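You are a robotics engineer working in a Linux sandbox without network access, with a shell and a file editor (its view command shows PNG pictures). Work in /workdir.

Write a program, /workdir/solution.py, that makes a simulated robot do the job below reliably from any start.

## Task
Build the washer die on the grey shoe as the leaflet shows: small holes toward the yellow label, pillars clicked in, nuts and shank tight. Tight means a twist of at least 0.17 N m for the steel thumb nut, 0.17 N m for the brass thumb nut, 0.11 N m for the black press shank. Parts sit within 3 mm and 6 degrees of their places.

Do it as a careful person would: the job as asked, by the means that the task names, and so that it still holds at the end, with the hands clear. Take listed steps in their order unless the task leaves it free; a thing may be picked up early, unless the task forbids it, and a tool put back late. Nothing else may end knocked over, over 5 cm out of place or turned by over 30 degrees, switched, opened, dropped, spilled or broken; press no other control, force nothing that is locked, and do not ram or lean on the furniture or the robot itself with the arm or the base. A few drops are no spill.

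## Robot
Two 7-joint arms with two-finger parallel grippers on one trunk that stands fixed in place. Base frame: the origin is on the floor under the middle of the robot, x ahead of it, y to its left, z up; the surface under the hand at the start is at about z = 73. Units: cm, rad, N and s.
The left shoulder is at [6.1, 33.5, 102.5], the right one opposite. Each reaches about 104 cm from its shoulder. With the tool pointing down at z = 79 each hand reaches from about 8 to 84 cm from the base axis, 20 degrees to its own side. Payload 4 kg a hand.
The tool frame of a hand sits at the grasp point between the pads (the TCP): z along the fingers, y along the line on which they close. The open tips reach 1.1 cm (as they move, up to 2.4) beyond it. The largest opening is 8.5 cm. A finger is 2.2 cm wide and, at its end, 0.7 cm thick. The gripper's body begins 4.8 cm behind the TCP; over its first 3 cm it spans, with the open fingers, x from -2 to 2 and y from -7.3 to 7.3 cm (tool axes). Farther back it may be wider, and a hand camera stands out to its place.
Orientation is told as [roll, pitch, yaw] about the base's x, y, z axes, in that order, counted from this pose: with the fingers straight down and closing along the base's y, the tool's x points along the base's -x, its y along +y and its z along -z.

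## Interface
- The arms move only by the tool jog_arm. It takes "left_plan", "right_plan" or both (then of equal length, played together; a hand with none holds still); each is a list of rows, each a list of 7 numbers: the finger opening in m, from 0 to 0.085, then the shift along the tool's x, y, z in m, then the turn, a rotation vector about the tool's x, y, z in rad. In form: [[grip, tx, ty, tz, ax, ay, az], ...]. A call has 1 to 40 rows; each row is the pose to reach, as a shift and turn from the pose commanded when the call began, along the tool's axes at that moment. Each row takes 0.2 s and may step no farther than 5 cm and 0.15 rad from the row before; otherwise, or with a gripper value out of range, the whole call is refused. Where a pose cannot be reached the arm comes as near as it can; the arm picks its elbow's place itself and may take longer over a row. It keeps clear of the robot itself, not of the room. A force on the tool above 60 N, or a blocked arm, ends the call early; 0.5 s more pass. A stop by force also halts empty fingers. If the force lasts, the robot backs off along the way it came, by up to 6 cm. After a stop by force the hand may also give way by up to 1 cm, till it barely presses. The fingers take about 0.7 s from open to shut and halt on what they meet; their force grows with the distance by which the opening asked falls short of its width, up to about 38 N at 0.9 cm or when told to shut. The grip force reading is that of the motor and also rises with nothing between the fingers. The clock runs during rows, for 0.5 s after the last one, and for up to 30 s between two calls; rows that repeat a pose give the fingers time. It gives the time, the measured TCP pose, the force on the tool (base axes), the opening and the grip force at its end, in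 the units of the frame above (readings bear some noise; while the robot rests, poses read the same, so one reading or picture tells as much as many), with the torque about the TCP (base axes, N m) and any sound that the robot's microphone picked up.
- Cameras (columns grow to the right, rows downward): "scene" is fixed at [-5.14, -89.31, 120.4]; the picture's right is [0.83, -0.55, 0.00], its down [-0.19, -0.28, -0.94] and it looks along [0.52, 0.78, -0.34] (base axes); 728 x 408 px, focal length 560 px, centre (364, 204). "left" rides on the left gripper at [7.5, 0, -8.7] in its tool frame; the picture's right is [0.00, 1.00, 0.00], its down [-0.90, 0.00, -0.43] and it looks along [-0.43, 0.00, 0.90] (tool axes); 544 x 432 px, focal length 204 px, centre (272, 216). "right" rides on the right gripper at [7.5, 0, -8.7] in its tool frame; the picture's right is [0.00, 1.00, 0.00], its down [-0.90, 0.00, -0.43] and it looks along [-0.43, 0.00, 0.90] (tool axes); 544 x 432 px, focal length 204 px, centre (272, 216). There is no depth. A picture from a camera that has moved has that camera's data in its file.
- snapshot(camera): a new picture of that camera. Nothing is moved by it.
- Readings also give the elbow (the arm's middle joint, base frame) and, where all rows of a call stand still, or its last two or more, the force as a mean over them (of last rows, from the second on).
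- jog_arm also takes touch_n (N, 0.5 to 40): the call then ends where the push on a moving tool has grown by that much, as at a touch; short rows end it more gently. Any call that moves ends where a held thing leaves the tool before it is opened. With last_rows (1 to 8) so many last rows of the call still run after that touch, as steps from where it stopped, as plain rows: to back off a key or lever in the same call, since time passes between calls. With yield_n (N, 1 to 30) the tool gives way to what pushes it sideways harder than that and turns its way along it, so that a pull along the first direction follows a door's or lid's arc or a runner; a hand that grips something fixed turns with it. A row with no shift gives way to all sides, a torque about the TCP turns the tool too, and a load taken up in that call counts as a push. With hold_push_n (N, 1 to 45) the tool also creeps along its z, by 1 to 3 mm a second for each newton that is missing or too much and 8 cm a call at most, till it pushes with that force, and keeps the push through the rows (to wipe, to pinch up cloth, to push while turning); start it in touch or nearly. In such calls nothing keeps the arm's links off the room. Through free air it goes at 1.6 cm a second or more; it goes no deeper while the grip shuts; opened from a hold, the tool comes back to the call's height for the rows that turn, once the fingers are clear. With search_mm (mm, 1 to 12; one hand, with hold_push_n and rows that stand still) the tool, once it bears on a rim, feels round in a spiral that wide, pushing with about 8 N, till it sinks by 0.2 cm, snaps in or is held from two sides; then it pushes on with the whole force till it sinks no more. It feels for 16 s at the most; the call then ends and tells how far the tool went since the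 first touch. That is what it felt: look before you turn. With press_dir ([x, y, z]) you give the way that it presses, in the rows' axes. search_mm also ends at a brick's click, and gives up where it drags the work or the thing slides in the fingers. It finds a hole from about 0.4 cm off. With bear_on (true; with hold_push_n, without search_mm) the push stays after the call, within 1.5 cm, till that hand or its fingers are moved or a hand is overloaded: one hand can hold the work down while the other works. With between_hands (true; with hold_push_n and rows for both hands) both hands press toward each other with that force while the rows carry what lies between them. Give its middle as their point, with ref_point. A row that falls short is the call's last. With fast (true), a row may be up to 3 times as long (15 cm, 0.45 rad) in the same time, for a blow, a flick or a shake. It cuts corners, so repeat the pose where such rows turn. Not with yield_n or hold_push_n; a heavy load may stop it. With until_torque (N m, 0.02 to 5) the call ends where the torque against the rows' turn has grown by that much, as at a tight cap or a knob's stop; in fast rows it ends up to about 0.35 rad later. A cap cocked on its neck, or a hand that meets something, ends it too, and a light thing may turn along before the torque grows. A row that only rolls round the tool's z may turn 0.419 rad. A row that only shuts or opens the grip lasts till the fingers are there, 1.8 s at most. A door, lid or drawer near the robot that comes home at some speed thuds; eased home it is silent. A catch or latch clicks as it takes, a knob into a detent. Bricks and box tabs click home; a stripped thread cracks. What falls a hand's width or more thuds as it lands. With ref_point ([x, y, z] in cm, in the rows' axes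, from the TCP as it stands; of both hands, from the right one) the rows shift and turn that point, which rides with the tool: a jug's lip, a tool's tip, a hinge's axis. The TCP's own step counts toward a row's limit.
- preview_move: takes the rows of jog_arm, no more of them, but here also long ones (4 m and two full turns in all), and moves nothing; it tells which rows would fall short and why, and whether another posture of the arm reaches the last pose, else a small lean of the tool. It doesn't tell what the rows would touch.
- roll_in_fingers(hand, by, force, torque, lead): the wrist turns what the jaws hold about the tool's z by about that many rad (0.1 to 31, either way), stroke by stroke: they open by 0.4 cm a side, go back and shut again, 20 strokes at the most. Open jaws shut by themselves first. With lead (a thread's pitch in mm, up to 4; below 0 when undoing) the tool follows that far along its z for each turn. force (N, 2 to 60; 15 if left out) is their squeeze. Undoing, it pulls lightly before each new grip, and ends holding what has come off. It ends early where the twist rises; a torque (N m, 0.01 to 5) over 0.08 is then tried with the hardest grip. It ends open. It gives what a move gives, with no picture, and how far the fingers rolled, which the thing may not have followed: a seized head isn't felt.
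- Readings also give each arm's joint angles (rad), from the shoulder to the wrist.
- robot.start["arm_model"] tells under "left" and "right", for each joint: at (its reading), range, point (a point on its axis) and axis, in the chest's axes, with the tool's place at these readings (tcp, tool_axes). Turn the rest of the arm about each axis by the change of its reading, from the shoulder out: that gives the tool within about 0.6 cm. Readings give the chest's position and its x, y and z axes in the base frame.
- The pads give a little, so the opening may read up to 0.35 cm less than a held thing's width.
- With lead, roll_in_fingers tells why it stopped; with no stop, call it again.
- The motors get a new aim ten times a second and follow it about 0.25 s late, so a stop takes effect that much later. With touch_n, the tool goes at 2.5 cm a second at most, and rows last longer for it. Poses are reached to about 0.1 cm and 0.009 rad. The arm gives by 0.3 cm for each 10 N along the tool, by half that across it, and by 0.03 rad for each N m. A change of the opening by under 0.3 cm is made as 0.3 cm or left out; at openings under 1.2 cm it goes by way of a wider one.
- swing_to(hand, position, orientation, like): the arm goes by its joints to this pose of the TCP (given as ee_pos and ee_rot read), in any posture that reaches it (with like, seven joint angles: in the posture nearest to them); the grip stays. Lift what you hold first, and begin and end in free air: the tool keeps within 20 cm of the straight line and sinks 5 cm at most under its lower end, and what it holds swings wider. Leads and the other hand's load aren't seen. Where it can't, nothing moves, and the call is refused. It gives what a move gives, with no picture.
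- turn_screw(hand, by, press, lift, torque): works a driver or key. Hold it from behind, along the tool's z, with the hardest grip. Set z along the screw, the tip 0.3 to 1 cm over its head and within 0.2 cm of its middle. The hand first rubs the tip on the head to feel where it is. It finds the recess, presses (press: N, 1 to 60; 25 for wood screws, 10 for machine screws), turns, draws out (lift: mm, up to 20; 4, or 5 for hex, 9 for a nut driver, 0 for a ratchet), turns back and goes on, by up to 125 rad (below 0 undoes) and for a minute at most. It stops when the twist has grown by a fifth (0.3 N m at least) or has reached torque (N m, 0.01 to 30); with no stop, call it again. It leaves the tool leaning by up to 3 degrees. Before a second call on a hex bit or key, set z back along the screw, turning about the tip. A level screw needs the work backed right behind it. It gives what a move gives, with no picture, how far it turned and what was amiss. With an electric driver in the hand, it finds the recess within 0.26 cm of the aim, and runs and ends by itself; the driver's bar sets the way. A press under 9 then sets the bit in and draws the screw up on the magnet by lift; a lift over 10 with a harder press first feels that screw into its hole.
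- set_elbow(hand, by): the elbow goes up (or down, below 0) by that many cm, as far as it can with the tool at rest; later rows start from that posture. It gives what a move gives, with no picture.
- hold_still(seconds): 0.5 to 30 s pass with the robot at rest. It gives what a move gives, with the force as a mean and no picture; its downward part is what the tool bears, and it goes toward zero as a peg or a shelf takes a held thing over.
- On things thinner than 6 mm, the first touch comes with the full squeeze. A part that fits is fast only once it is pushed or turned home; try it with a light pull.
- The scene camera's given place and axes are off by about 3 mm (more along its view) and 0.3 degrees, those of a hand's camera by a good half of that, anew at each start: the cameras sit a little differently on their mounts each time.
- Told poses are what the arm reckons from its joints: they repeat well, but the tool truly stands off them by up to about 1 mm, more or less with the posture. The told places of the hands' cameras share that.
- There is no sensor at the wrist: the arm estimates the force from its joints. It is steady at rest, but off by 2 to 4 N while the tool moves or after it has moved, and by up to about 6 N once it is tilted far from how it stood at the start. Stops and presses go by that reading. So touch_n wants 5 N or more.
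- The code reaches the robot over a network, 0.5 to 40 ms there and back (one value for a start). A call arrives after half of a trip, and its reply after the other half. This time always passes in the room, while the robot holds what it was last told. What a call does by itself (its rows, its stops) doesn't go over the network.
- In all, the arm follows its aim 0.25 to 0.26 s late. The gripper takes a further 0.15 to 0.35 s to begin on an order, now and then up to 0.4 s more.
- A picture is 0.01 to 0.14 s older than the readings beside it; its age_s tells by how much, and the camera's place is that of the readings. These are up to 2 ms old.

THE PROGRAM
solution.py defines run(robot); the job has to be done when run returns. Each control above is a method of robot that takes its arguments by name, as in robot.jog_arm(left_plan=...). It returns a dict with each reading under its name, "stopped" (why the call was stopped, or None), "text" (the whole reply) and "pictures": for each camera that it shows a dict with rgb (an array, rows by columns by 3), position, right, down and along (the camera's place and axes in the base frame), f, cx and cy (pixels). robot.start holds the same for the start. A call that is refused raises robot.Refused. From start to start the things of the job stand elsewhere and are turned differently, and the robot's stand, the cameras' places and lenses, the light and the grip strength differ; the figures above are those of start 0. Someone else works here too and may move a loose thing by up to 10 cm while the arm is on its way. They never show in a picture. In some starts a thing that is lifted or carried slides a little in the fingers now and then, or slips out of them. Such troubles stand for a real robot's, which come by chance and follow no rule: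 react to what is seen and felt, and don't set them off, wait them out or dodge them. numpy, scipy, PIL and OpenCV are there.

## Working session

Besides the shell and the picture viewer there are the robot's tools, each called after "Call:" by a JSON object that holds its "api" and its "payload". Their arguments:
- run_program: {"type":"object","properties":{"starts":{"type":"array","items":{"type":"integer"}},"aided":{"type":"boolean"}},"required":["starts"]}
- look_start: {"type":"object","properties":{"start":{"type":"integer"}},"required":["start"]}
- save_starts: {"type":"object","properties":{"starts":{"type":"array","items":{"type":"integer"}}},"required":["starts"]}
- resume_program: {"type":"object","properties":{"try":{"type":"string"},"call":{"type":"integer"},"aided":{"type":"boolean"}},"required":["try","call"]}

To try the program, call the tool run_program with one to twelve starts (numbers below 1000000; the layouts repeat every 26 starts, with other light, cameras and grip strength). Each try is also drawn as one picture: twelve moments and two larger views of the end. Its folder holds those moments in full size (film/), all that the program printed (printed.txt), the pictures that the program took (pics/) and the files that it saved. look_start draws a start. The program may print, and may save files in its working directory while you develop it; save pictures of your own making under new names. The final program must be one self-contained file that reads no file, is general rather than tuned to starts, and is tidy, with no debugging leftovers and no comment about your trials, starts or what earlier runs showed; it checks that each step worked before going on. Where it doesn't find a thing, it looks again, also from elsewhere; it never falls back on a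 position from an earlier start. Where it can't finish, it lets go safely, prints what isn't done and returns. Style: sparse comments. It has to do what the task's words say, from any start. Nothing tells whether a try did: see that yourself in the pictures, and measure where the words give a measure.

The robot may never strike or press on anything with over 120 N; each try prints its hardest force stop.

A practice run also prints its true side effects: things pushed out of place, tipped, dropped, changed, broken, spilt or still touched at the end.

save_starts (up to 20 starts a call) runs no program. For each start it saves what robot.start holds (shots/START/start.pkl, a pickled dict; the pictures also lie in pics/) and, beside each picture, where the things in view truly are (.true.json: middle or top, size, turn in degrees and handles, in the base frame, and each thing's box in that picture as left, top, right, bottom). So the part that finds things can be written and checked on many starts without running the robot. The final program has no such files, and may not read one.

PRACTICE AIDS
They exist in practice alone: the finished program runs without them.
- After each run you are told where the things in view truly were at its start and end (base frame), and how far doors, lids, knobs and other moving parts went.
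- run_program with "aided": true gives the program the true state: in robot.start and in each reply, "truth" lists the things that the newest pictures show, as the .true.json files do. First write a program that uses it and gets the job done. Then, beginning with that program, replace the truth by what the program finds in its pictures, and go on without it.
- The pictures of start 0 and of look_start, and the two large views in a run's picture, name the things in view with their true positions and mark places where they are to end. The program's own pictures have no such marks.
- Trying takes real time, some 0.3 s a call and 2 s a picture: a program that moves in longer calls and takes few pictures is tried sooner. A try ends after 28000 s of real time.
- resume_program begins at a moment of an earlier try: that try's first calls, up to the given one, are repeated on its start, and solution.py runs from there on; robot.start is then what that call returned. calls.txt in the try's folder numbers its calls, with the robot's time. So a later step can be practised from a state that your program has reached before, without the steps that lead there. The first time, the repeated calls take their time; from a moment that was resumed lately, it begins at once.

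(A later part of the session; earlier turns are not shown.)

```bash
cd /workdir && cat src/j_robot.py; cat src/z_dbg.py; cat g4.py
```

```text
# ---------------------------------------------------------------- moving and looking

class Worker:
    """Moves the arms clear of the known things and keeps the scene up to date."""

    def __init__(self, robot):
        self.arms = [Arm(robot, 'left'), Arm(robot, 'right')]
        self.active = None
        self.scene = Scene()

    def use(self, arm):
        if self.active not in (None, arm):
            self.park(self.active)
        self.active = arm

    def park(self, arm):
        self.go(arm, vec(34, 46 * arm.kin.sign, 100), tool_axes(arm.kin.sign))

    def outline(self, arm, width=0.0):
        """Points on the hand and its load, in the tool's frame."""
        points = np.vstack(hand_points(round(max(arm.width, arm.grip, width), 1)))[::2]
        if arm.load:
            part = arm.load.part(np.zeros(3), np.eye(3))
            edges = part.points
            points = np.vstack([points, edges, edges - arm.load.slack * arm.axes[2]])
        return points

    def shortfall(self, points, p, R, gap):
        """How much higher these points of a tool have to be to keep a gap over everything."""
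        world = points @ R.T + p
        return max(0.0, (Relief(self.scene.things).at(world, 0.6) + gap - world[:, 2]).max())

    def open_hand(self, arm, width=OPEN):
        """Sets the empty fingers, first rising as far as they need for it."""
        if abs(arm.width - width) > 0.5:
            points = np.vstack([self.outline(arm), self.outline(arm, width)])
            rise = self.shortfall(points, arm.pos, arm.axes, 0.6)
            if rise:
                arm.lift(rise + 0.2)
            arm.fingers(width)

    def go(self, arm, p, R):
        """Rises, swings over and comes down, no higher than is needed to clear everything."""
        points, relief = self.outline(arm), Relief(self.scene.things)
        unseen = [k for k in self.scene.missing() if not (arm.load and arm.load.kind is k)]
        levels = [z for z in (3.5, 7.2, 12.7, 17, 24) if all(z > k.height + 1.5 for k in unseen)]

        def raised(p, R, level):
            rise = max(0, level - p[2] - (points @ R[2]).min())
            higher = p + np.outer(np.linspace(rise, 0, 9), UP)
            return next((q for q in higher if arm.kin.reaches(q, R, stretch)), p)

        def clearance(q0, legs):
            gap = np.inf
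            for _, _, q1 in legs:
                for share in np.linspace(0, 1, 3 + int(np.abs(q1 - q0).max() / 0.06)):
                    tcp, tool = arm.kin.forward(q0 + share * (q1 - q0))[:2]
                    world = points @ tool.T + tcp
                    gap = min(gap, (world[:, 2] - relief.at(world, 1.0)).min())
                q0 = q1
            return gap

        def drawn_in(p, R, q, by, level):
            """A stop nearer to the shoulder, where a stretched arm can rise higher."""
            p = raised(p + by * unit((arm.kin.shoulder - p) * (1, 1, 0)), R, level)
            return p, R, arm.kin.polish(arm.kin.polish(q, p, R), p, R)

        best = 0.3, None, None
        for inset, level, via in itertools.product((0, 9, 18), TABLE + vec(*levels), (False, True)):
            stretch = 0.8 * bool(inset)
            start, end = raised(arm.aim, arm.aim_axes, level), raised(p, R, level)
            q0, q1 = arm.kin.polish(arm.joints, start, arm.aim_axes), arm.kin.posture(end, R, arm.joints, stretch)[0]
            if q1 is None:
                continue
            ends = (start, arm.aim_axes, q0), (end, R, arm.kin.polish(q1, end, R))
            a, b = (drawn_in(*stop, inset, level) if inset and np.hypot(*(stop[0] - arm.kin.shoulder)[:2]) > 55
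                    else stop for stop in ends)
            q = (a[2] + b[2]) / 2
            halfway = drawn_in((a[0] + b[0]) / 2, arm.kin.forward(q)[1], q, 8, level + 2)
            inner = [a] * (a is not ends[0]) + [halfway] * via + [b] * (b is not ends[1])
            if not all(arm.kin.reaches(*stop[:2], stretch) and arm.kin.within(stop[2]) for stop in inner):
                continue
            stops = [ends[0], *inner, ends[1]]
            legs = [leg for a, b in zip(stops, stops[1:]) for leg in arm.legs(a[0], a[2], *b)]
            gap = clearance(q0, legs)
            if gap > best[0] + 0.1 * bool(best[2]):
                best = gap, start, legs
            if gap > 1.3:
                break
        _, start, legs = best
        if legs is None:
            raise Trouble(f'no clear way for the {arm.side} arm')
        if start[2] > arm.aim[2] + 0.2:
            arm.lift(start[2] - arm.pos[2], 3)
        for leg in legs:
            arm.swing(*leg)
        if arm.aim[2] > p[2] + 0.2:
            arm.move(p, step=3)

    def viewpoint(self, arm, point, distance, headings, relief):
        """The best clear pose from which the arm's camera looks down on a point: cost, place, axes."""
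        options = []
        for heading, lean in itertools.product(headings, (0, -0.25, -0.5, -0.8, 0.25, 0.5)):
            R = tool_axes(heading, lean)
            ray = R @ vec(-0.34, 0, 0.94)
            p = point - distance * ray - R @ CAMERA
            if arm.kin.reaches(p + UP, R):
                options.append((abs(lean) + 3 * (1 + ray[2]), p, R))
        best = np.inf, None, None
        for cost, p, R in sorted(options, key=lambda o: o[0]):
            world = np.vstack(hand_points(OPEN)) @ R.T + p
            if cost < best[0] and (world[:, 2] - relief.at(world, 1.5)).min() > 1.8:
                cost += 0.2 * arm.kin.posture(p, R, arm.joints)[1]
                best = min(best, (cost, p, R), key=lambda o: o[0])
        return best

    def look_at(self, point, distance=19, arms=None, heading=None):
        """A picture of a point, if possible from about this heading; None if no arm gets there."""
        relief = Relief(self.scene.things)
        headings = SPINS[::2] if heading is None else heading + vec(0, -0.5, 0.5)
        for reach in (distance, distance + 6, distance + 13):
            options = [(*self.viewpoint(arm, point, reach, headings, relief), arm)
                       for arm in arms or self.arms]
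            _, p, R, arm = min(options, key=lambda o: o[0] + 0.35 * (o[3] is not self.active))
            if p is not None:
                try:
                    self.use(arm)
                    self.open_hand(arm)
                    self.go(arm, p, R)
                    return arm.look()
                except Trouble:
                    log('look failed', __import__('sys').exc_info()[1])  #DBG
                    continue
        return None

    def look_round(self, point, count, distance=19):
        """Pictures of a point from several sides."""
        views = [self.look_at(point, distance)]
        first = 0 if views[0] is None else np.arctan2(*(point - views[0].eye)[1::-1])
        for turn_by in (1.8, -1.8, PI):
            if sum(v is not None for v in views) < count:
                views.append(self.look_at(point, distance, heading=first + turn_by))
        return [v for v in views if v is not None]

    def overview(self, height):
        """Pictures of the near table, taken from higher than anything on it."""
        views = []
        for arm in self.arms:
            self.park(arm)
        for arm in self.arms:
            self.use(arm)
            self.open_hand(arm)
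            sign = arm.kin.sign
            rows = [(35, 0, (46, 30, 14, -2)), (52, sign * PI / 2, (-14, 1, 16, 31, 46)), (61, 0, (46, 32, 18, 6))]
            for x, yaw, ys in rows:
                R = tool_axes(yaw)
                for y in ys:
                    p = vec(x, sign * y - 2, height) - R @ CAMERA
                    if arm.kin.posture(p, R)[0] is not None:
                        self.go(arm, p, R)
                        views.append(arm.look())
        return views

    def survey(self):
        scene, mounts = self.scene, [arm.mount for arm in self.arms]
        views = []
        for height in (102, 110):
            views += self.overview(height)
            if scene.find_fixtures(Plan(views, *AREA), mounts):
                break
        else:
            raise Stuck('the shoe with its label, or the board, was not found')
        log('fixtures', scene.things)  #DBG
        for arm in self.arms[::-1]:
            side = scene.shoe.middle + (0, -3 * arm.kin.sign, 0)
            views += [self.look_at(side, 27, [arm], a * arm.kin.sign) for a in (0, PI / 2, PI, -PI / 2)]
        views += self.far_side()
        views = [v for v in views if v is not None]
        calibrate([scene.shoe, scene.board], views, mounts)
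        found = scene.find(Plan(views, *AREA))
        calibrate([t for t in scene.things if t.level and t.score > 0.55 or t is scene.shoe], views, mounts)
        log('mounts', np.round(mounts, 4).tolist(), scene.shoe)  #DBG
        self.make_sure(views, found)
        scene.note_clutter(Plan(views, *AREA))

    def far_side(self):
        relief, views = Relief(self.scene.things), []
        for x, ys in ((78, (48, 32, 16, 0, -16, -32, -48)), (91, (-48, -32, -16, 0, 16, 32, 48))):
            for y in ys:
                around = vec(x, y, 0) + np.array([(0, 0, 0), (-6, 0, 0), (0, 6, 0), (0, -6, 0)])
                clear = around[relief.at(around, 2.0) < TABLE + 3]
                if len(clear):
                    views.append(self.look_at(clear[0] + UP * TABLE, 31))
        return views

    def make_sure(self, views, found, known=(), area=AREA, least=0.3):
        """Looks closely at faint new finds and at the likeliest places of what is missing."""
        scene, seen = self.scene, []
        for _ in range(3):
            faint = [t for t in scene.loose() if t.score < 0.47 and t not in known]
            for kind in scene.missing():
                likely = [t for t in found if t.kind is kind and t.score > 0.12 and not clash(t, scene.things)]
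                faint += sorted(likely, key=lambda t: -t.score)[:2]
            log('faint', faint, 'missing', [k.name for k in scene.missing()])  #DBG
            fresh = []
            for thing in faint:
                if all(np.linalg.norm(thing.middle - p) > 4 for p in seen):
                    seen.append(thing.middle)
                    fresh += self.look_round(thing.middle, 2, 21)
            if not fresh:
                return
            views += fresh
            scene.things = scene.others(*faint)
            found = scene.find(Plan(views, *area), faint, least)

    def search(self, near, kind, seats):
        """Looks for a part that is not where it was: round that place and in its seats, then everywhere."""
        scene, views, near = self.scene, [], vec(*near[:2], TABLE + 1)
        scene.dropped[kind] = near
        ring = [near + 11 * R[0] for R in flat(72, 2 * PI)]
        for span, least in ((15, 0.32), (24, 0.3), (200, 0.2)):
            if span == 15:
                views += self.look_round(near, 3, 27)
                if seats and np.linalg.norm(near - scene.shoe.t) < 20:
                    views += self.look_round(np.mean([seat.pose(scene.shoe).middle for seat in seats], axis=0), 2, 21)
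            elif span == 24:
                views += [self.look_at(np.clip(p, (28, -56, 0), (96, 54, 99)), 28) for p in ring]
            else:
                views += self.overview(104) + self.far_side()
            views = [v for v in views if v is not None]
            area = np.maximum(near[:2] - span, AREA[0]), np.minimum(near[:2] + span, AREA[1])
            self.forget_moved(views)
            known = list(scene.things)
            found = scene.find(Plan(views, *area))
            if not any(t.kind is kind and t.score > 0.55 for t in scene.others(*known)):
                scene.things = [t for t in scene.things if t in known or t.kind is not kind]
                found += scene.find_fallen(kind, views, *area, [t for seat in seats for t in seat.cocked(scene.shoe)])
                seated = scene.find_seated([seat.pose(scene.shoe, seat.catch) for seat in seats], views)
                scene.accept([t for t in found + seated if t.kind is kind], least)
                known += seated
            log('search', span, scene.others(*known), 'missing', [k.name for k in scene.missing()])  #DBG
            self.make_sure(views, [t for t in found if t.score > least - 0.1], known, area, least)
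            if not scene.missing([kind]):
                return

    def forget_moved(self, views, keep=None):
        """Follows loose things that were nudged; drops and gives those that close pictures no longer show."""
        gone, things = [], self.scene.things
        for thing in self.scene.loose():
            close = [v for v in nearest_views(views, thing.middle, 3)
                     if np.linalg.norm(v.eye - thing.middle) < 33 and seen_share(thing, v, things) > 0.8]
            if close and thing is not keep:
                stayed = fit(thing.copy(), close, things, (3, 2), (0.3, 0.3, 0))
                nudged = fit(thing.copy(), close, things, (10, 8, 5, 3, 2))
                score = agreement(stayed, close, things)
                if likeness(nudged, close, things) > max(0.45, score + 0.2):
                    log('nudged', thing, nudged)  #DBG
                    thing.R, thing.t = nudged.R, nudged.t
                elif score < min(0.17, 0.25 * thing.score):
                    gone.append(thing)
        self.scene.things = self.scene.others(*gone)
        self.scene.dropped.update((t.kind, t.middle) for t in gone)
        if gone:  #DBG
            log('gone', gone)  #DBG
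        return gone


import os, pickle, time
np.set_printoptions(precision=2, suppress=True, linewidth=170)
_RUN = os.path.basename(os.path.dirname(os.getcwd())) == 'runs'
_LOG = open('log.txt', 'w') if _RUN else None
_T0 = time.time()
def log(*a, **k):
    print(*[round(float(x), 2) if isinstance(x, (float, np.floating)) else x for x in a], file=_LOG, flush=True, **k)
_N = [0]
_NOTES = []
def trace(arm, name, args):
    _N[0] += 1
    extra = [l for l in arm.text.split('\n') if not l.startswith(('left_', 'right_', 'chest', 'time', 'left j', 'right j'))]
    log(f'    #{_N[0]} {time.time()-_T0:.0f}s', arm.side[0], name[:5], {k: v for k, v in args.items() if k in ('touch_n', 'hold_push_n', 'search_mm', 'by', 'torque', 'lead')} or '', arm.pos, 'F', arm.extra[0], 'T', arm.extra[1], 'w', arm.width, 't', round(arm.extra[3]), ' | '.join(extra).replace('the force on the tool changed by as much as was asked; the commanded pose now lies on the row\'s line, as far along as the tool got', 'touch'))
def note_view(arm, view, picture):
    _N[0] += 1
    view.n = _N[0]
    log(f'    #{_N[0]} look', arm.side, view.eye)
    _dump(('view', _N[0], arm.side, arm.width, {k: v for k, v in picture.items() if k != 'rgb'}, None, arm.pos, arm.axes))
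    return view
def _dump(x):
    if _RUN:
        with open('notes.pkl', 'ab') as f: pickle.dump(x, f)
def _pack(t): return (t.kind.name, t.R, t.t, t.score, t.fitted)
def note(what, arm, x):
    held = _pack(arm.load.part(arm.pos, arm.axes)) if arm.load else None
    thing = x if isinstance(x, Thing) else x[1] if isinstance(x, tuple) else None
    _dump((what, _N[0], arm.side, arm.pos, arm.axes, arm.mount.copy(), held, thing and _pack(thing), [_pack(t) for t in _JOB[0].scene.things] if _JOB else []))
_JOB = []
def checkpoint(job):
    _JOB[:] = [job]
    log('  checkpoint', _N[0], 'rss', resource.getrusage(0).ru_maxrss // 1024)
    _dump(('state', _N[0], [_pack(t) for t in job.scene.things], [a.mount.copy() for a in job.arms], [[(s.thing is not None, s.done) for s in step] for step in job.steps], job.active and job.active.side, [(a.aim, a.aim_axes, a.grip, a.clicks, a.load and dict(vars(a.load), kind=a.load.kind.name)) for a in job.arms], [(p, k.name) for p, k in job.lost]))
def read_notes(folder):
    out = []
    with open(f'{folder}/notes.pkl', 'rb') as f:
        while True:
            try: out.append(pickle.load(f))
            except EOFError: return out
_K = {k.name: k for k in PLATES + ROUNDS + (SHOE, BOARD, LEAFLET)}
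def unpack(x):
    t = Thing(_K[x[0]], x[1], x[2]); t.score, t.fitted = x[3:5]
    return t
def restore(job):
    _JOB[:] = [job]
    if job.arms[0].robot.start['time'] < 1: return False
    folder, n = open('/workdir/resume.txt').read().split()
    _, _N[0], things, mounts, done, side, arms, lost = [x for x in read_notes(f'/workdir/runs/{folder}') if x[0] == 'state' and x[1] == int(n)][0]
    job.scene.things = [unpack(t) for t in things]; job.scene.shoe, job.scene.board = job.scene.things[:2]
    job.lost = [(p, _K[k]) for p, k in lost]
    for a, m, st in zip(job.arms, mounts, arms):
        a.mount += m; a.aim, a.aim_axes, a.grip, a.clicks = st[:4]
        if st[4]:
            a.load = Grasp.__new__(Grasp); vars(a.load).update(st[4], kind=_K[st[4]['kind']])
        if a.side == side: job.active = a
    fitted = [t for t in job.scene.things if t.fitted]
    for step, d in zip(job.steps, done):
        for s, (x, s.done) in zip(step, d):
            if x: s.thing = min((t for t in fitted if t.kind is s.kind), key=lambda t: np.linalg.norm(t.t - s.pose(job.scene.shoe).t))
    return True
_survey = Worker.survey
Worker.survey = lambda job: restore(job) or _survey(job)
import resource
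_START = int(os.getcwd().split('start')[-1]) if _RUN else -1
_G = np.random.default_rng(abs(_START))
_DROPS = [k for k in PLATES + ROUNDS if _G.random() < (0.3 if k.round else 0.5)] if 200 <= _START < 400 else []
def forced_drop(job, arm, seat, p, R):
    if seat.kind in _DROPS:
        _DROPS.remove(seat.kind)
        over = vec(*arm.load.on(seat.pose(job.scene.shoe))[0][:2], p[2]) if not seat.kind.round else p
        back = (p - over) if not seat.kind.round else (arm.pos - p) * (1, 1, 0)
        far = _G.uniform(0.5, 4.5) if not seat.kind.round or _G.random() < 0.4 else _G.uniform(0, np.linalg.norm(back))
        a, b = over + unit(back) * (far + 1.0), over + unit(back) * (far - 3.0)
        rise = UP * max(job.shortfall(job.outline(arm, arm.width + 1), q, R, 1.3) for q in np.linspace(a, b, 5))
        if not all(arm.kin.reaches(q + rise, R) for q in (a, b)): return
        job.go(arm, a + rise, R)
        log('FORCED DROP', seat.kind.name, far)
        arm.move(b + rise, grip=arm.width + 1.0, step=1.0); arm.move(grip=0, rest=3)
def _flip_test(job):
    job.survey(); S = job.scene; _JOB[:] = [job]
    def settle_kind(kind):
        seats = [s for st in job.steps for s in st if s.kind is kind]
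        for _ in range(14):
            if not job.active.load and not job.lost and S.of(kind) and S.sense(S.of(kind)[0]) > 0: return log('SETTLED', S.of(kind))
            checkpoint(job)
            try: job.advance(seats)
            except Lost as e: log('LOST', e); S.note_fall(e.falling); job.lost.append((e.near, e.kind))
            except Trouble as e: log('TROUBLE', e)
    for kind in [[TOP], [DIE, SPACER]][_START % 2]:
        S.senses[kind] = -1; settle_kind(kind)
        for _ in range(2 * (kind is TOP)): S.note_fall(S.of(TOP)[0]); settle_kind(TOP)
if 400 <= _START < 500: Job.build = _flip_test
import mock
from mock import *
for s,n in((1,400),(1,401),(8,400)):
    R,job=mk(s); mock._START=n
    for a in job.arms: job.park(a)
    mock._flip_test(job); print('calls',R.n,job.scene.senses.values())
```

```bash
cd /workdir && cat src/d_arm.py src/i_grasp.py
```

```text
# ---------------------------------------------------------------- arms

DOWN = np.diag([-1.0, 1.0, -1.0])
CAMERA = vec(7.5, 0, -8.7)
OPEN = 8.5


def tool_axes(yaw, lean=0.0):
    """Fingers down, leaning toward the heading yaw by lean; the camera trails the heading."""
    return rot_z(yaw) @ rot_y(-lean) @ DOWN


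def tip_length(width):
    return float(np.interp(width, [0, 1.2, 2.4, 4, 5.4, 7, 8.5], [2.4, 2.43, 2.38, 2.25, 2.01, 1.62, 1.08]))


class Kinematics:
    def __init__(self, start, side):
        model = start['arm_model'][side]
        chest, axes = np.array(start['chest position'], float), np.array(start['chest axes'], float).T
        self.at, self.range = np.array(model['at']), np.array(model['range'])
        self.points = np.array(model['point']) @ axes.T + chest
        self.axes = unit(np.array(model['axis']) @ axes.T)
        self.tcp = axes @ np.array(model['tcp']) + chest
        self.tool = Rotation.from_matrix(axes @ np.array(model['tool_axes']).T).as_matrix()
        self.sign = 1 if side == 'left' else -1
        tcp, self.upright_tool, points, axes = self.forward(np.zeros(7))
        self.senses = np.sign(axes.sum(1))
        self.shoulder = vec(*points[0, :2], points[1, 2])
        self.upper, self.fore, self.wrist = np.diff([*points[[1, 3, 5], 2], tcp[2]])

    def forward(self, q):
        R, t, points, axes = np.eye(3), np.zeros(3), [], []
        for r, p, a in zip(turn(self.axes * (q - self.at)[:, None]), self.points, self.axes):
            points.append(R @ p + t)
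            axes.append(R @ a)
            t, R = t + R @ (p - r @ p), R @ r
        return R @ self.tcp + t, R @ self.tool, np.array(points), np.array(axes)

    def polish(self, q, p, R):
        for _ in range(4):
            tcp, tool, points, axes = self.forward(q)
            J = np.vstack([np.cross(axes, tcp - points).T / 30, axes.T])
            error = np.r_[(p - tcp) / 30, Rotation.from_matrix(R @ tool.T).as_rotvec()]
            q = q + J.T @ np.linalg.solve(J @ J.T + 1e-4 * np.eye(6), error)
        return q

    def within(self, q):
        return bool(np.all((q > self.range[:, 0] + 0.05) & (q < self.range[:, 1] - 0.05)))

    def reaches(self, p, R, stretch=0.0):
        return 30 - stretch < np.linalg.norm(p - self.wrist * R[:, 2] - self.shoulder) < 71.3 + stretch

    def posture(self, p, R, near=None, stretch=0.0):
        """The most comfortable joint angles for a pose and their cost; None if out of reach."""
        line = p - self.wrist * R[:, 2] - self.shoulder
        d = np.linalg.norm(line)
        if not self.reaches(p, R, stretch):
            return None, np.inf
        line = line / d
        foot = (self.upper ** 2 - self.fore ** 2 + d * d) / (2 * d)
        up = unit(UP - line * line[2])
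        out = np.cross(up, line) * self.sign
        best = None, np.inf
        for swivel in (0.4, 0.1, 0.7, 1.0, -0.2, 1.3):
            elbow = foot * line + np.sqrt(self.upper ** 2 - foot ** 2) * (np.cos(swivel) * up + np.sin(swivel) * out)
            angles, frame = [], np.eye(3)
            for link in (elbow, d * line - elbow, R[:, 2]):
                x, y, z = unit(link) @ frame
                angles += [np.arctan2(y, x), np.arccos(np.clip(z, -1, 1))]
                frame = frame @ rot_z(angles[-2]) @ rot_y(angles[-1])
            rest = frame.T @ R @ self.upright_tool.T
            angles = np.array(angles + [np.arctan2(rest[1, 0], rest[0, 0])])
            for flip in (0, 1):
                q = wrap((angles + flip * vec(0, 0, 0, 0, PI, -2 * angles[5], PI)) * self.senses)
                room = np.minimum(q - self.range[:, 0], self.range[:, 1] - q)
                if room.min() < 0.12 or abs(q[5]) < 0.25 or q[1] < 0.12 or elbow[2] < -5:
                    continue
                cost = (swivel - 0.4) ** 2 + (np.maximum(0.5 - room, 0) ** 2).sum() * 6
                cost += max(0, d - 68) * 0.15 + max(0, abs(q[4]) - 1.6) + max(0, 0.5 - abs(q[5]))
                if near is not None:
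                    cost += 0.05 * np.abs(q - near).sum()
                if cost < best[1]:
                    best = q, cost
            if best[1] < 0.05:
                break
        return best


class Trouble(Exception):
    """A step went wrong in a way that a new attempt may mend."""


class Lost(Trouble):
    """A part is not where it was thought to be; falling is its pose as it began to fall."""

    def __init__(self, why, kind, near, falling=None):
        super().__init__(f'the {kind.name} {why}')
        self.kind, self.near, self.falling = kind, near, falling


class Stuck(Exception):
    """The job cannot go on."""


class Arm:
    """One arm. aim and aim_axes follow the commanded pose, pos and axes the measured one."""

    GIVE = 0.085  # cm for each N

    def __init__(self, robot, side):
        self.robot, self.side = robot, side
        self.kin = Kinematics(robot.start, side)
        self.mount = np.zeros(6)
        self.grip, self.load, self.clicks = OPEN, None, 0
        self.read(robot.start)
        self.aim, self.aim_axes = self.pos.copy(), self.axes.copy()

    def read(self, reply):
        def get(key):
            return np.array(reply[f'{self.side}_{key}'], float)
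        self.pos, self.joints, self.width = get('ee_pos'), get('joint angles'), float(get('width'))
        self.axes = Rotation.from_euler('xyz', get('ee_rot')).as_matrix() @ DOWN
        self.stopped, self.text = reply['stopped'], reply['text']
        self.extra = get('force'), get('ft_torque'), float(get('finger_force')), reply['time']  #DBG

    def call(self, name, p, R, **args):
        """Makes a call that is meant to end at a pose."""
        before = self.pos
        try:
            self.read(getattr(self.robot, name)(**args))
        except self.robot.Refused as refusal:
            log('refused', refusal)  #DBG
            raise Trouble(f'the {self.side} arm cannot go there: {refusal}') from None
        trace(self, name, args)  #DBG
        self.clicks += 'snap' in self.text or 'click' in self.text
        way = unit(p - self.aim)
        self.aim, self.aim_axes = p, R
        if self.stopped:
            self.aim = p + way * ((self.pos - p) @ way)
            self.catch_up(0.4)
        if self.load and self.width < self.load.width - 0.6:
            part, self.load = self.load.part(self.pos, self.axes), None
            raise Lost('slipped out', part.kind, (before + self.pos) / 2, part)

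    def catch_up(self, slack=0.2):
        """In free air the measured pose tells where the commanded one is."""
        self.aim = np.where(np.abs(self.pos - self.aim) > slack, self.pos, self.aim)
        if np.abs(self.axes - self.aim_axes).max() > 0.03:
            self.aim_axes = self.axes

    def follow(self, poses, **options):
        """Runs one row for each pose; True if nothing stopped it."""
        rows = [[self.grip / 100, *((p - self.aim) @ self.aim_axes / 100).tolist(),
                 *Rotation.from_matrix(self.aim_axes.T @ R).as_rotvec().tolist()] for p, R in poses]
        self.call('jog_arm', *poses[-1], **{self.side + '_plan': rows}, **options)
        return not self.stopped

    def move(self, p=None, R=None, grip=None, step=2.0, rest=0, **options):
        p = self.aim if p is None else np.array(p, float)
        R = self.aim_axes if R is None else R
        self.grip = self.grip if grip is None else float(np.clip(grip, 0, OPEN))
        shift, spin = p - self.aim, Rotation.from_matrix(R @ self.aim_axes.T).as_rotvec()
        n = int(min(40 - rest, np.ceil(max(np.linalg.norm(shift) / step, np.linalg.norm(spin) / 0.1, 0.1))))
        shares = [k / n for k in range(1, n + 1)] + [1] * rest
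        return self.follow([(self.aim + s * shift, turn(s * spin) @ self.aim_axes) for s in shares], **options)

    def lift(self, by, step=2.0):
        self.move(vec(*self.aim[:2], self.pos[2] + by), step=step)
        self.catch_up()

    def lower(self, z, step=0.25, force=6):
        """Goes down to a height; False if it meets something, felt twice at the same place."""
        last = None
        for _ in range(5):
            if self.move(vec(*self.aim[:2], z), step=step, touch_n=force) or self.pos[2] < z + 0.08:
                return True
            if last is not None and self.pos[2] > last - 0.15:
                break
            last = self.pos[2]
        return False

    def ease(self):
        """Stops pushing on whatever holds the tool off its aim."""
        off = self.pos - self.aim
        if np.abs(off).max() > 0.13:
            self.move(self.pos - np.clip(off, -0.06, 0.06), step=0.3)

    def fingers(self, width):
        self.move(grip=width, rest=1)

    def swing(self, p, R, q, splits=2):
        """Goes by the joints; a long or refused way is taken in halves."""
        if not splits or np.abs(q - self.joints).max() < 2.6:
            try:
                rpy = Rotation.from_matrix(R @ DOWN).as_euler('xyz')
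                self.call('swing_to', p, R, hand=self.side, position=p.tolist(), orientation=rpy.tolist(),
                          like=q.tolist())
            except Trouble as trouble:
                if not splits or isinstance(trouble, Lost):
                    raise
            else:
                self.catch_up(0.3)
                if np.linalg.norm(self.pos - p) > 1.0:
                    raise Trouble(f'the {self.side} arm was stopped on its way')
                return
        half = (self.joints + q) / 2
        self.swing(*self.kin.forward(half)[:2], half, splits - 1)
        self.swing(p, R, q, splits - 1)

    def legs(self, p0, q0, p1, R1, q1, depth=3):
        """Splits a swing into as many legs as keep the tool near the straight line."""
        tcp, tool = self.kin.forward((q0 + q1) / 2)[:2]
        middle = (p0 + p1) / 2
        off = tcp - middle
        if depth == 0 or (-0.8 < off[2] < 3 and np.linalg.norm(off) < 6):
            return [(p1, R1, q1)]
        q = self.kin.polish((q0 + q1) / 2, middle, tool)
        if np.linalg.norm(self.kin.forward(q)[0] - middle) > 0.3 or not self.kin.within(q):
            return [(p1, R1, q1)]
        return self.legs(p0, q0, middle, tool, q, depth - 1) + self.legs(middle, q, p1, R1, q1, depth - 1)

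    def press(self, force, shift=0.0):
        """Presses down with a force, and keeps it up over a level shift."""
        self.move(self.aim + shift, step=0.3, rest=7, hold_push_n=force, press_dir=(-UP @ self.aim_axes).tolist())
        self.aim = vec(*self.aim[:2], self.pos[2] - self.GIVE * force)

    def roll(self, by, **options):
        """Turns what is between the fingers; gives how far they rolled."""
        self.call('roll_in_fingers', self.aim, self.aim_axes, hand=self.side, by=by, **options)
        self.grip, self.aim, self.aim_axes = self.width, self.pos, self.axes
        told = re.search(r'fingers rolled: (-?[\d.]+)', self.text)
        return abs(float(told.group(1))) if told else 0.0

    def look(self):
        picture = self.robot.snapshot(camera=self.side)['pictures'][self.side]
        rows, columns = np.indices(np.shape(picture['rgb'])[:2])
        fingers = (rows > 240) & (np.abs(columns - picture['cx']) > 8 * self.width - 1)
        return note_view(self, View(picture, self.mount, fingers | (rows > 345)), picture)  #DBG
        return View(picture, self.mount, fingers | (rows > 345))


# ---------------------------------------------------------------- grasps

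SPINS = np.arange(24) * PI / 12
MOST_LEAN = 1.0


def box_points(box, pitch):
    sides = [np.linspace(a, b, int(np.ceil(abs(b - a) / pitch)) + 1) for a, b in np.reshape(box, (3, 2))]
    p = np.stack(np.meshgrid(*sides), -1).reshape(-1, 3)
    return p[((p == p.min(0)) | (p == p.max(0))).any(1)]


@functools.lru_cache(None)
def hand_points(width):
    """Points on the fingers and on the rest of the hand, in the tool's frame."""
    y, tip = width / 2, tip_length(width)
    fingers = [(-1.1, 1.1, y, y + 0.7, tip - 0.6, tip), (-1.1, 1.1, y, y + 1.3, tip - 3.9, tip - 0.6)]
    body = [(-1.4, 1.4, y + 0.5, y + 3.1, tip - 5.5, tip - 3.9), (-1.9, 1.9, 0, y / 2 + 5, -7.8, -4.8),
            (-1.9, 1.9, 4, 7.1, -9.8, -6.3), (-3.8, 3.8, 0, 3.8, -14, -7.8), (6.3, 9.9, 0, 2.3, -12, -8.1),
            (-5.3, -3, 0, 2, -12, -8.5)]
    wrist = [(-4.7, 4.7, 0, 4.7, -36, -14), (4.7, 8, 0, 4.5, -20, -16)]
    halves = ([box_points(b, 0.35) for b in fingers],
              [box_points(b, 0.9) for b in body] + [box_points(b, 2.4) for b in wrist])
    return [np.vstack(half + [p * (1, -1, 1) for p in half]) for half in halves]


def room(p, R, widths, relief):
    """The margin that the hand keeps when it comes straight down to a pose; 0 if it would touch."""
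    fingers, body = (np.vstack([hand_points(round(w, 1))[k] for w in widths]) @ R.T + p for k in (0, 1))
    kept = 0
    for margin in (0.12, 0.35, 0.7):
        if (fingers[:, 2] < relief.at(fingers, margin) + 0.1).any():
            break
        if (body[:, 2] < relief.at(body, margin + 0.4) + 0.4).any():
            break
        kept = margin
    return kept


class Grasp:
    """The tool's pose in a part's frame, set by a point of the pads that lies on the part's axis."""

    plays, releases = (1.8, 1.1, 0.6), (0.9, 0.5)  # how much wider the fingers are before and after
    most_roll = 0.55

    def __init__(self, kind, slant, across, depth, height, cost, yaw=0.0):
        self.kind, self.slant, self.across, self.cost = kind, slant, across, cost
        self.R = tool_axes(yaw, slant)
        self.width, self.contact = PLATE_WIDTH, 1.0
        if kind.round:
            z = np.arange(0.025, kind.height, 0.05)
            x, _, down = (np.outer(z - height, UP) @ self.R + (across, 0, -depth)).T
            radii = sum(r * ((z >= z0) & (z < z1)) for _, _, r, z0, z1 in kind.solid.rods)
            on_pads = (np.abs(x) < 1.1) & (down < 0) & (down > -3.7)
            self.width = 2 * radii[(np.abs(x) < 1.2) & (down < 0.1)].max(initial=0.4)
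            self.contact = 0.05 * (on_pads & (2 * radii > self.width - 0.01)).sum()
        self.t = UP * height - self.R @ vec(across, 0, tip_length(self.width) - depth)
        self.low = height - depth * np.cos(slant) - 1.1 * np.sin(abs(slant)) + across * np.sin(slant)
        self.slack = 0.8 * min(3.5, kind.height - self.low)  # how far the part can slide down and stay held
        self.hover = max(2.5, self.slack + 0.8)

    def on(self, thing):
        return thing.world(self.t), thing.R @ self.R

    def part(self, p, R):
        """The part as it sits in a tool at this pose."""
        axes = R @ self.R.T
        return Thing(self.kind, axes, p - axes @ self.t)


class EndGrasp(Grasp):
    """A turned part on its side, held by its ends with the tips that deep past its axis."""

    def __init__(self, kind, sense, depth, cost):
        super().__init__(kind, PI / 2, 0, depth, kind.height / 2, cost)
        self.width, self.contact = kind.height, 1.0
        self.R = np.array([[0, 0, 1], [sense, 0, 0], [0, sense, 0]], float)
        self.t = UP * kind.height / 2 - self.R[:, 2] * (tip_length(self.width) - depth)


class FaceGrasp(Grasp):
    """A plate on one long edge, held by its faces at the other, x from its middle."""

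    plays, releases = (4.0, 2.5, 1.5), (5.5, 3.0)
    most_roll = 0.75

    def __init__(self, kind, edge, sense, x, cost):
        super().__init__(kind, PI / 2, 0, 0, kind.height / 2, cost)
        self.width = kind.height
        self.R = np.array([[edge * sense, 0, 0], [0, 0, -edge], [0, sense, 0]], float)
        self.t = vec(x, 1.4 * edge, kind.height / 2) - self.R[:, 2] * tip_length(self.width)


@functools.lru_cache(None)
def grasps(kind):
    """All ways to hold a kind, the best first."""
    found = []
    if not kind.round:
        for yaw, slant, across in itertools.product((0, PI), (0, 0.2, -0.2, 0.35, -0.35), (0, 1, -1, 2, -2)):
            height = kind.hold + (1.1 - across * np.sign(slant)) * np.sin(abs(slant))
            found.append(Grasp(kind, slant, across, 0, height, 5 * abs(slant) + abs(across), yaw))
            if not slant:
                found.append(Grasp(kind, 0, across, 0, kind.height - 0.48, 1.5 + abs(across), yaw))
        found += [FaceGrasp(kind, edge, sense, x, 4 + abs(x))
                  for edge, sense, x in itertools.product((1, -1), (1, -1), (0, 2, -2))]
        return sorted(found, key=lambda g: g.cost)
    for across, rise in itertools.product((0, 0.35, -0.35, 0.7, -0.7), (0, 0.3, -0.3, -1.0)):
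        if 0.15 <= kind.hold + rise <= kind.height - 0.35:
            found.append(Grasp(kind, 0, across, 0, kind.hold + rise, 3 * abs(across) + 2 * abs(rise)))
    pads = [(0.5, 0.3), (0.3, 0.7), (0, 0.3), (-0.3, 0.25), (-0.7, 0.25)] + [(-0.1, 0), (-0.35, 0)] * kind.squat
    for slant, sign in itertools.product((0.25, 0.5, 0.68, 0.85, 1.2, PI / 2, 1.9, 2.4), (1, -1)):
        for n, (forward, depth) in enumerate(pads):
            heights = [kind.hold + depth * np.cos(slant) + (1.1 - forward) * np.sin(slant), 0.62 * kind.height]
            heights += [0.48 * kind.height] * kind.squat
            if slant > 1:
                heights = kind.height * (vec(0.5, 0.72, 0.3, 0.92) if slant < 2 else vec(0.35))
            for m, height in enumerate(heights):
                cost = 0.5 + 2.5 * slant + 0.15 * n + 0.5 * m
                found.append(Grasp(kind, sign * slant, sign * forward, depth, height, cost))
    if kind.height < OPEN - 2:
        found += [EndGrasp(kind, sense, depth, 7 - depth) for sense in (1, -1) for depth in (0.55, 0.2)]
    for grasp in found:
        grasp.cost += 3 * max(0, 0.8 - grasp.contact)
    return sorted((g for g in found if g.contact > 0.29), key=lambda g: g.cost)


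def stances(thing):
    """The poses of a part that are the same to look at; in the first its y axis is level."""
    if not thing.kind.round:
        return [thing.spun(a) for a in ((0, PI) if thing.kind is TOP else (0,))]
    ends = [thing, thing.reversed()] if thing.kind.two_ended else [thing]
    ends = [t for t in ends if t.R[2, 2] > -0.5 or not t.kind.two_ended]
    return [t.spun(a + (np.arctan2(t.R[2, 1], t.R[2, 0]) if abs(t.R[2, 2]) < 0.999 else -t.yaw))
            for t in ends for a in SPINS]


def best_stance(arm, grasp, poses, relief, rise, play):
    """Of a part's poses the one at which the arm holds it best: cost, pose, room for the fingers."""
    best = np.inf, None, 0
    for pose in poses:
        p, R = grasp.on(pose)
        if R[2, 2] > -np.cos(MOST_LEAN) or abs(R[2, 1]) > grasp.most_roll:
            continue
        if not (arm.kin.reaches(p, R) and arm.kin.reaches(p + UP * rise, R)):
            continue
        cost, gap = np.inf, 0
        for wider in play:
            margin = room(p, R, (grasp.width, min(OPEN, grasp.width + wider)), relief)
            if margin:
                cost, gap = min((cost, gap), (2.5 * (0.7 - margin) + 0.6 * (play[0] - wider) + 4 * abs(R[2, 1]), wider))
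            if margin == 0.7:
                break
        if cost < best[0]:
            low, comfort = arm.kin.posture(p, R)
            high, more = arm.kin.posture(p + UP * rise, R, low)
            cost += 0.5 * (comfort + more)
            if cost < best[0] and np.abs(low - high).max() < 1.0:
                best = cost, pose, gap
    return best
```

```bash
cd /workdir && cat mock.py; cat src/e_kinds.py | sed -n 1,160p
```

```text
import sys,glob,pickle,time
for f in sorted(glob.glob('/workdir/src/[a-y]*.py'))+['/workdir/src/z_dbg.py']: exec(compile(open(f).read(),f,'exec'))
K={k.name:k for k in PLATES+ROUNDS+(SHOE,BOARD,LEAFLET)}
class Mock:
    class Refused(Exception): pass
    def __init__(s,start):
        s.start=start; s.st=dict(start); s.st['text']=''; s.kin={x:Kinematics(start,x) for x in ('left','right')}
        s.P={x:(np.array(start[x+'_ee_pos'],float),Rotation.from_euler('xyz',start[x+'_ee_rot']).as_matrix()@DOWN) for x in s.kin}
        s.hold=0; s.n=0
    def put(s,x,p,R,q=None):
        s.n+=1
        s.P[x]=p,R; s.st[x+'_ee_pos']=p; s.st[x+'_ee_rot']=Rotation.from_matrix(R@DOWN).as_euler('xyz')
        q0=np.array(s.st[x+'_joint angles']) if q is None else np.array(q)
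        q=s.kin[x].polish(s.kin[x].polish(q0,p,R),p,R)
        if not s.kin[x].within(q) or not s.kin[x].reaches(p,R): print('   !! joint/ reach',x,p,q)
        s.st[x+'_joint angles']=q; return dict(s.st)
    def swing_to(s,hand,position,orientation,like): return s.put(hand,np.array(position),Rotation.from_euler('xyz',orientation).as_matrix()@DOWN,like)
    def jog_arm(s,left_plan=None,right_plan=None,**o):
        x='left' if left_plan else 'right'; rows=np.array(left_plan or right_plan); p,R=s.P[x]
        d=np.diff(np.vstack([np.zeros(7),rows]),axis=0)
        assert len(rows)<=40 and np.linalg.norm(d[:,1:4],axis=1).max()<=.05 and np.linalg.norm(d[:,4:],axis=1).max()<=.15
        r=rows[-1]; s.st[x+'_width']=max(r[0]*100,s.hold if r[0]==0 else 0)
        s.st['text']='snap' if o.get('hold_push_n') else ''
        if o.get('touch_n') and r[0]==0 and not s.hold: r[1:4]*=.5
        return s.put(x,p+R@r[1:4]*100,R@turn(r[4:]))
    def roll_in_fingers(s,hand,**o): r=dict(s.st); r['text']='fingers rolled: 40 rose to the torque'; return r
    def snapshot(s,camera):
        p,R=s.P[camera]
        return {'pictures':{camera:dict(rgb=np.full((432,544,3),128,np.uint8),position=p+R@CAMERA,right=R@vec(0,1,0),down=R@vec(-.9,0,-.43),along=R@vec(-.43,0,.9),f=204,cx=272,cy=216)}}
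def trace(*a): pass
def note_view(arm,view,pic): return view
def checkpoint(*a): pass
_log=log
def log(*a,**k):
    if a[0] in('MOVE','TROUBLE','LOST','look failed'): _log(f'{time.time()-_T0:.0f}s',*a,**k)
def forced_drop(*a): pass
def note(*a): pass
def mk(s):
    R=Mock(pickle.load(open(f'shots/{s}/start.pkl','rb'))); job=Job(R)
    L,M0,_=pickle.load(open(f'v/scene{s}.pkl','rb')); S=job.scene
    S.things=[Thing(K[n],r,t) for n,r,t in L]; S.shoe,S.board=S.things[:2]
    def loc(m): R.hold=m.grasp.width; return True
    job.locate=loc; job.search=lambda *a: None; job.survey=lambda: None; job.sits=lambda *a: True; job.regard=lambda *a: 0
    job.active=job.arms[1]
    return R,job
if __name__=='__main__':
  for s in map(int,sys.argv[1:]):
    R,job=mk(s); print('START',s,job.scene.shoe,[k.name for k in job.scene.missing()])
    for a in job.arms: job.park(a)
    while 1:
        try: job.build(); break
        except Stuck as e:
            print('   STUCK',e); job.active.load=None
            next(x for st in job.steps for x in st if not x.done).done=True
    job.clear_away()
    print('calls',R.n)
# ---------------------------------------------------------------- the things

class Kind:
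    """hold: height over the foot at which the finger tips take it; slant: how far the hand may lean in fitting it."""

    def __init__(self, name, solid, colour, count=1, hold=0.2, slant=0.0, two_ended=False):
        self.name, self.solid, self.colour, self.count = name, solid, colour, count
        self.hold, self.slant, self.two_ended = hold, slant, two_ended
        self.round = len(solid.boxes) == 0
        self.side_solid = Solid(rods=solid.rods, pitch=0.2, outline=True) if self.round else solid
        self.height = solid.rods[:, 4].max() if self.round else solid.boxes[0, 5]
        self.squat = bool(self.round and self.height < 2)
        self.lying = min(map(rot_y, PI / 2 + np.arange(-15, 16) / 100),
                         key=lambda R: ((solid.middle - solid.points) @ R[2]).max())


def turned(*steps, bore=0):
    """A turned part from (radius, top) steps."""
    tops = [0] + [top for _, top in steps]
    rods = [(0, 0, r, z0, z1) for (r, z1), z0 in zip(steps, tops)]
    return Solid(rods=rods, bores=[(0, 0, bore, 0, tops[-1])] if bore else (), pitch=0.2)


def plate(length, thick, holes, rods=()):
    box = -length / 2, length / 2, -PLATE_WIDTH / 2, PLATE_WIDTH / 2, 0, thick
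    return Solid([box], rods, [(*h, 0, thick) for h in holes])


def pair(x, *rest):
    return [(x, 0, *rest), (-x, 0, *rest)]


# Ranges of lightness, yellowness and redness.
COLOURS = {'grey': ((-0.65, 2), (-0.25, 0.22), (-0.08, 0.1)), 'black': ((-4, -0.45), (-0.25, 0.25), (-0.08, 0.1)),
           'brass': ((-2, 2), (0.35, 2), (-0.12, 0.12)), 'yellow': ((-2, 2), (0.6, 2), (-0.5, -0.1)),
           'gold': ((-2, 2), (0.35, 2), (-0.2, 0.15)),
           'red': ((-2, 2), (0, 2), (0.4, 2)), 'green': ((-2, 2), (-0.25, 0.4), (-1, -0.25)),
           'blue': ((-2, 2), (-2, -0.35), (-0.4, 0.1)), 'any': ((-9, 9),) * 3}
PLATE_WIDTH, STUD_X, PILLAR_X, LARGE_Y, SMALL_Y = 5.4, 4.0, 8.0, 0.9, -1.4
RACK_Y, RACK_FLOOR, RACK_TOP = 8.82, 0.9, 2.7

SHOE = Kind('shoe', Solid([(-10.5, 10.5, -4.5, 4.5, 0, 2.2), (10.5, 12.85, -1.15, 1.15, 0, 0.5),
                           (-12.85, -10.5, -1.15, 1.15, 0, 0.5)],
                          pair(STUD_X, 0.39, 2.2, 5.2) + pair(11.7, 0.45, 0.5, 1.0),
                          pair(PILLAR_X, 0.85, 0.6, 2.2)), 'grey')
BOARD = Kind('board', Solid([(-13.5, 13.5, -11, 11, 0, 0.9), (-12.15, 12.15, 7.06, 10.58, 0.9, RACK_TOP)],
                            [(x, 2.55, 0.73, 0.9, RACK_TOP) for x in (-10, -4)],
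                            [(x, RACK_Y, r, 0.9, RACK_TOP) for x, r in
                             ((-10.5, 0.85), (-5.5, 0.85), (-0.5, 0.62), (4.5, 0.93), (10, 0.62))], 0.35), 'any')
LEAFLET = Kind('leaflet', Solid([(0, 0.15, -21.1, 21.1, 0, 29.7)], pitch=0.5), 'any')
LEAFLET_LEAN = 0.48
LEAFLET.solid.lumps.append(np.array(list(itertools.product((13, 19.5), (-21.1, 21.1), (0, 24)))) @ rot_y(LEAFLET_LEAN))
DIE = Kind('die plate', plate(10.4, 1.2, pair(STUD_X, 0.44) + [(0, LARGE_Y, 1.28), (0, SMALL_Y, 0.85)]), 'grey')
STRIPPER = Kind('stripper plate',
                plate(10.4, 1.0, pair(STUD_X, 0.44) + [(0, LARGE_Y, 0.98), (0, SMALL_Y, 0.49)]), 'blue')
SPACER = Kind('spacer plate',
              plate(10.4, 0.8, pair(STUD_X, 0.44) + [(0, LARGE_Y, 1.3), (0, -1.46, 0.85)]), 'green', hold=0.16)
HOLDER = Kind('punch plate', plate(20, 1.2, pair(PILLAR_X, 1.19) + [(0, LARGE_Y, 0.93), (0, SMALL_Y, 0.63)],
                                   pair(STUD_X, 0.39, 1.2, 4.2)), 'grey')
TOP = Kind('top plate', plate(20, 1.2, pair(PILLAR_X, 1.19) + pair(STUD_X, 0.44) + [(0, 0, 0.62)]), 'red')
LARGE_RING = Kind('large die ring', turned((1.25, 1.2), bore=0.89), 'black', 1, 0.55, two_ended=True)
SMALL_RING = Kind('small die ring', turned((0.8, 1.2), bore=0.4), 'black', 1, 0.55, two_ended=True)
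STEEL_NUT = Kind('steel thumb nut', turned((1.2, 1.4), bore=0.44), 'grey', 2, 0.45, two_ended=True)
BRASS_NUT = Kind('brass thumb nut', turned((1.2, 1.4), bore=0.44), 'gold', 2, 0.5, two_ended=True)
PILLAR = Kind('guide pillar', turned((0.6, 0.2), (0.8, 9.8), (0.6, 10)), 'any', 2, 6.5, 0.8, True)
SPRING = Kind('die spring', turned((1.27, 4.0), bore=0.92), 'yellow', 2, 2.1, 0.55, True)
SPRING.side_solid = Solid(rods=[(0, 0, 1.22, 0.1, 3.9)], pitch=0.2, outline=True, coiled=True)
BUSH = Kind('guide bush', turned((1.48, 0.6), (1.14, 3.93), bore=0.85), 'brass', 2, 1.6, 0.55)
LARGE_PUNCH = Kind('large punch', turned((0.9, 4.1), (1.2, 4.87)), 'grey', 1, 3.9, 0.3)
SMALL_PUNCH = Kind('small punch', turned((0.4, 2.0), (0.6, 4.1), (0.75, 4.87)), 'grey', 1, 3.9, 0.8)
SHANK = Kind('press shank', turned((0.52, 0.92), (1.2, 5.05)), 'black', 1, 3.0)

PLATES = (DIE, STRIPPER, SPACER, HOLDER, TOP)
RINGS = (LARGE_RING, SMALL_RING)
PUNCHES = (LARGE_PUNCH, SMALL_PUNCH)
POLISHED = (PILLAR, BUSH, *PUNCHES)
ROUNDS = (*RINGS, STEEL_NUT, BRASS_NUT, SPRING, BUSH, *PUNCHES, SHANK, PILLAR)


class Thing:
    """A kind at a pose: R holds its axes as columns, t is the middle of its foot."""

    def __init__(self, kind, R, t):
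        self.kind, self.R, self.t = kind, np.array(R), np.array(t, float)
        self.solid = kind.solid if abs(R[2, 2]) > 0.7 else kind.side_solid
        self.score, self.fitted = 0.0, False
        self.placed = False  # set down on a free spot
        self.guided = False  # supposed to be on its way into a seat

    def world(self, p):
        return p @ self.R.T + self.t

    def local(self, p):
        return (p - self.t) @ self.R

    def distance(self, p, hollow=True):
        return self.solid.distance(self.local(p), hollow)

    def copy(self, kind=None):
        return Thing(kind or self.kind, self.R, self.t)

    def moved(self, shift):
        return Thing(self.kind, self.R, self.t + shift)

    def spun(self, angle):
        return Thing(self.kind, self.R @ rot_z(angle), self.t)

    def reversed(self):
        return Thing(self.kind, self.R @ rot_y(PI), self.world(UP * self.kind.height))

    def tilted(self, spin):
        R = turn(spin) @ self.R
        return Thing(self.kind, R, self.middle - R @ self.solid.middle)

    def righted(self, share):
        """The thing with that share of its tilt taken away."""
        return self.tilted(unit(np.cross(self.R[:, 2], UP)) * self.tilt * share)

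    def leaning(self, tilt):
        """A plate swung to this tilt about its upper long edge."""
        side = np.sign(self.R[2, 1])
        edge = vec(0, side * PLATE_WIDTH / 2, self.kind.height / 2)
        R = self.R @ rot_x(side * (tilt - self.tilt))
        return Thing(self.kind, R, self.world(edge) - R @ edge)

    def carried(self, before, after):
        """The thing as it goes along when another one moves from before to after."""
        return Thing(self.kind, after.R @ before.R.T @ self.R, after.world(before.local(self.t)))

    @property
    def points(self):
        return self.world(self.solid.points)

    @property
    def middle(self):
        return self.world(self.solid.middle)

    @property
    def yaw(self):
        return np.arctan2(self.R[1, 0], self.R[0, 0])

    @property
    def tilt(self):
        return np.arccos(np.clip(self.R[2, 2], -1, 1))

    @property
    def level(self):
        return abs(self.R[2, 2]) > 0.998

    @property
    def on_edge(self):
        return not self.kind.round and abs(self.R[2, 1]) > 0.6

    def __repr__(self):  #DBG
        return f'<{self.kind.name} {self.middle.round(2)} tilt {np.degrees(self.tilt):.0f} yaw {np.degrees(self.yaw):.1f} s {self.score:.2f}>'  #DBG
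```

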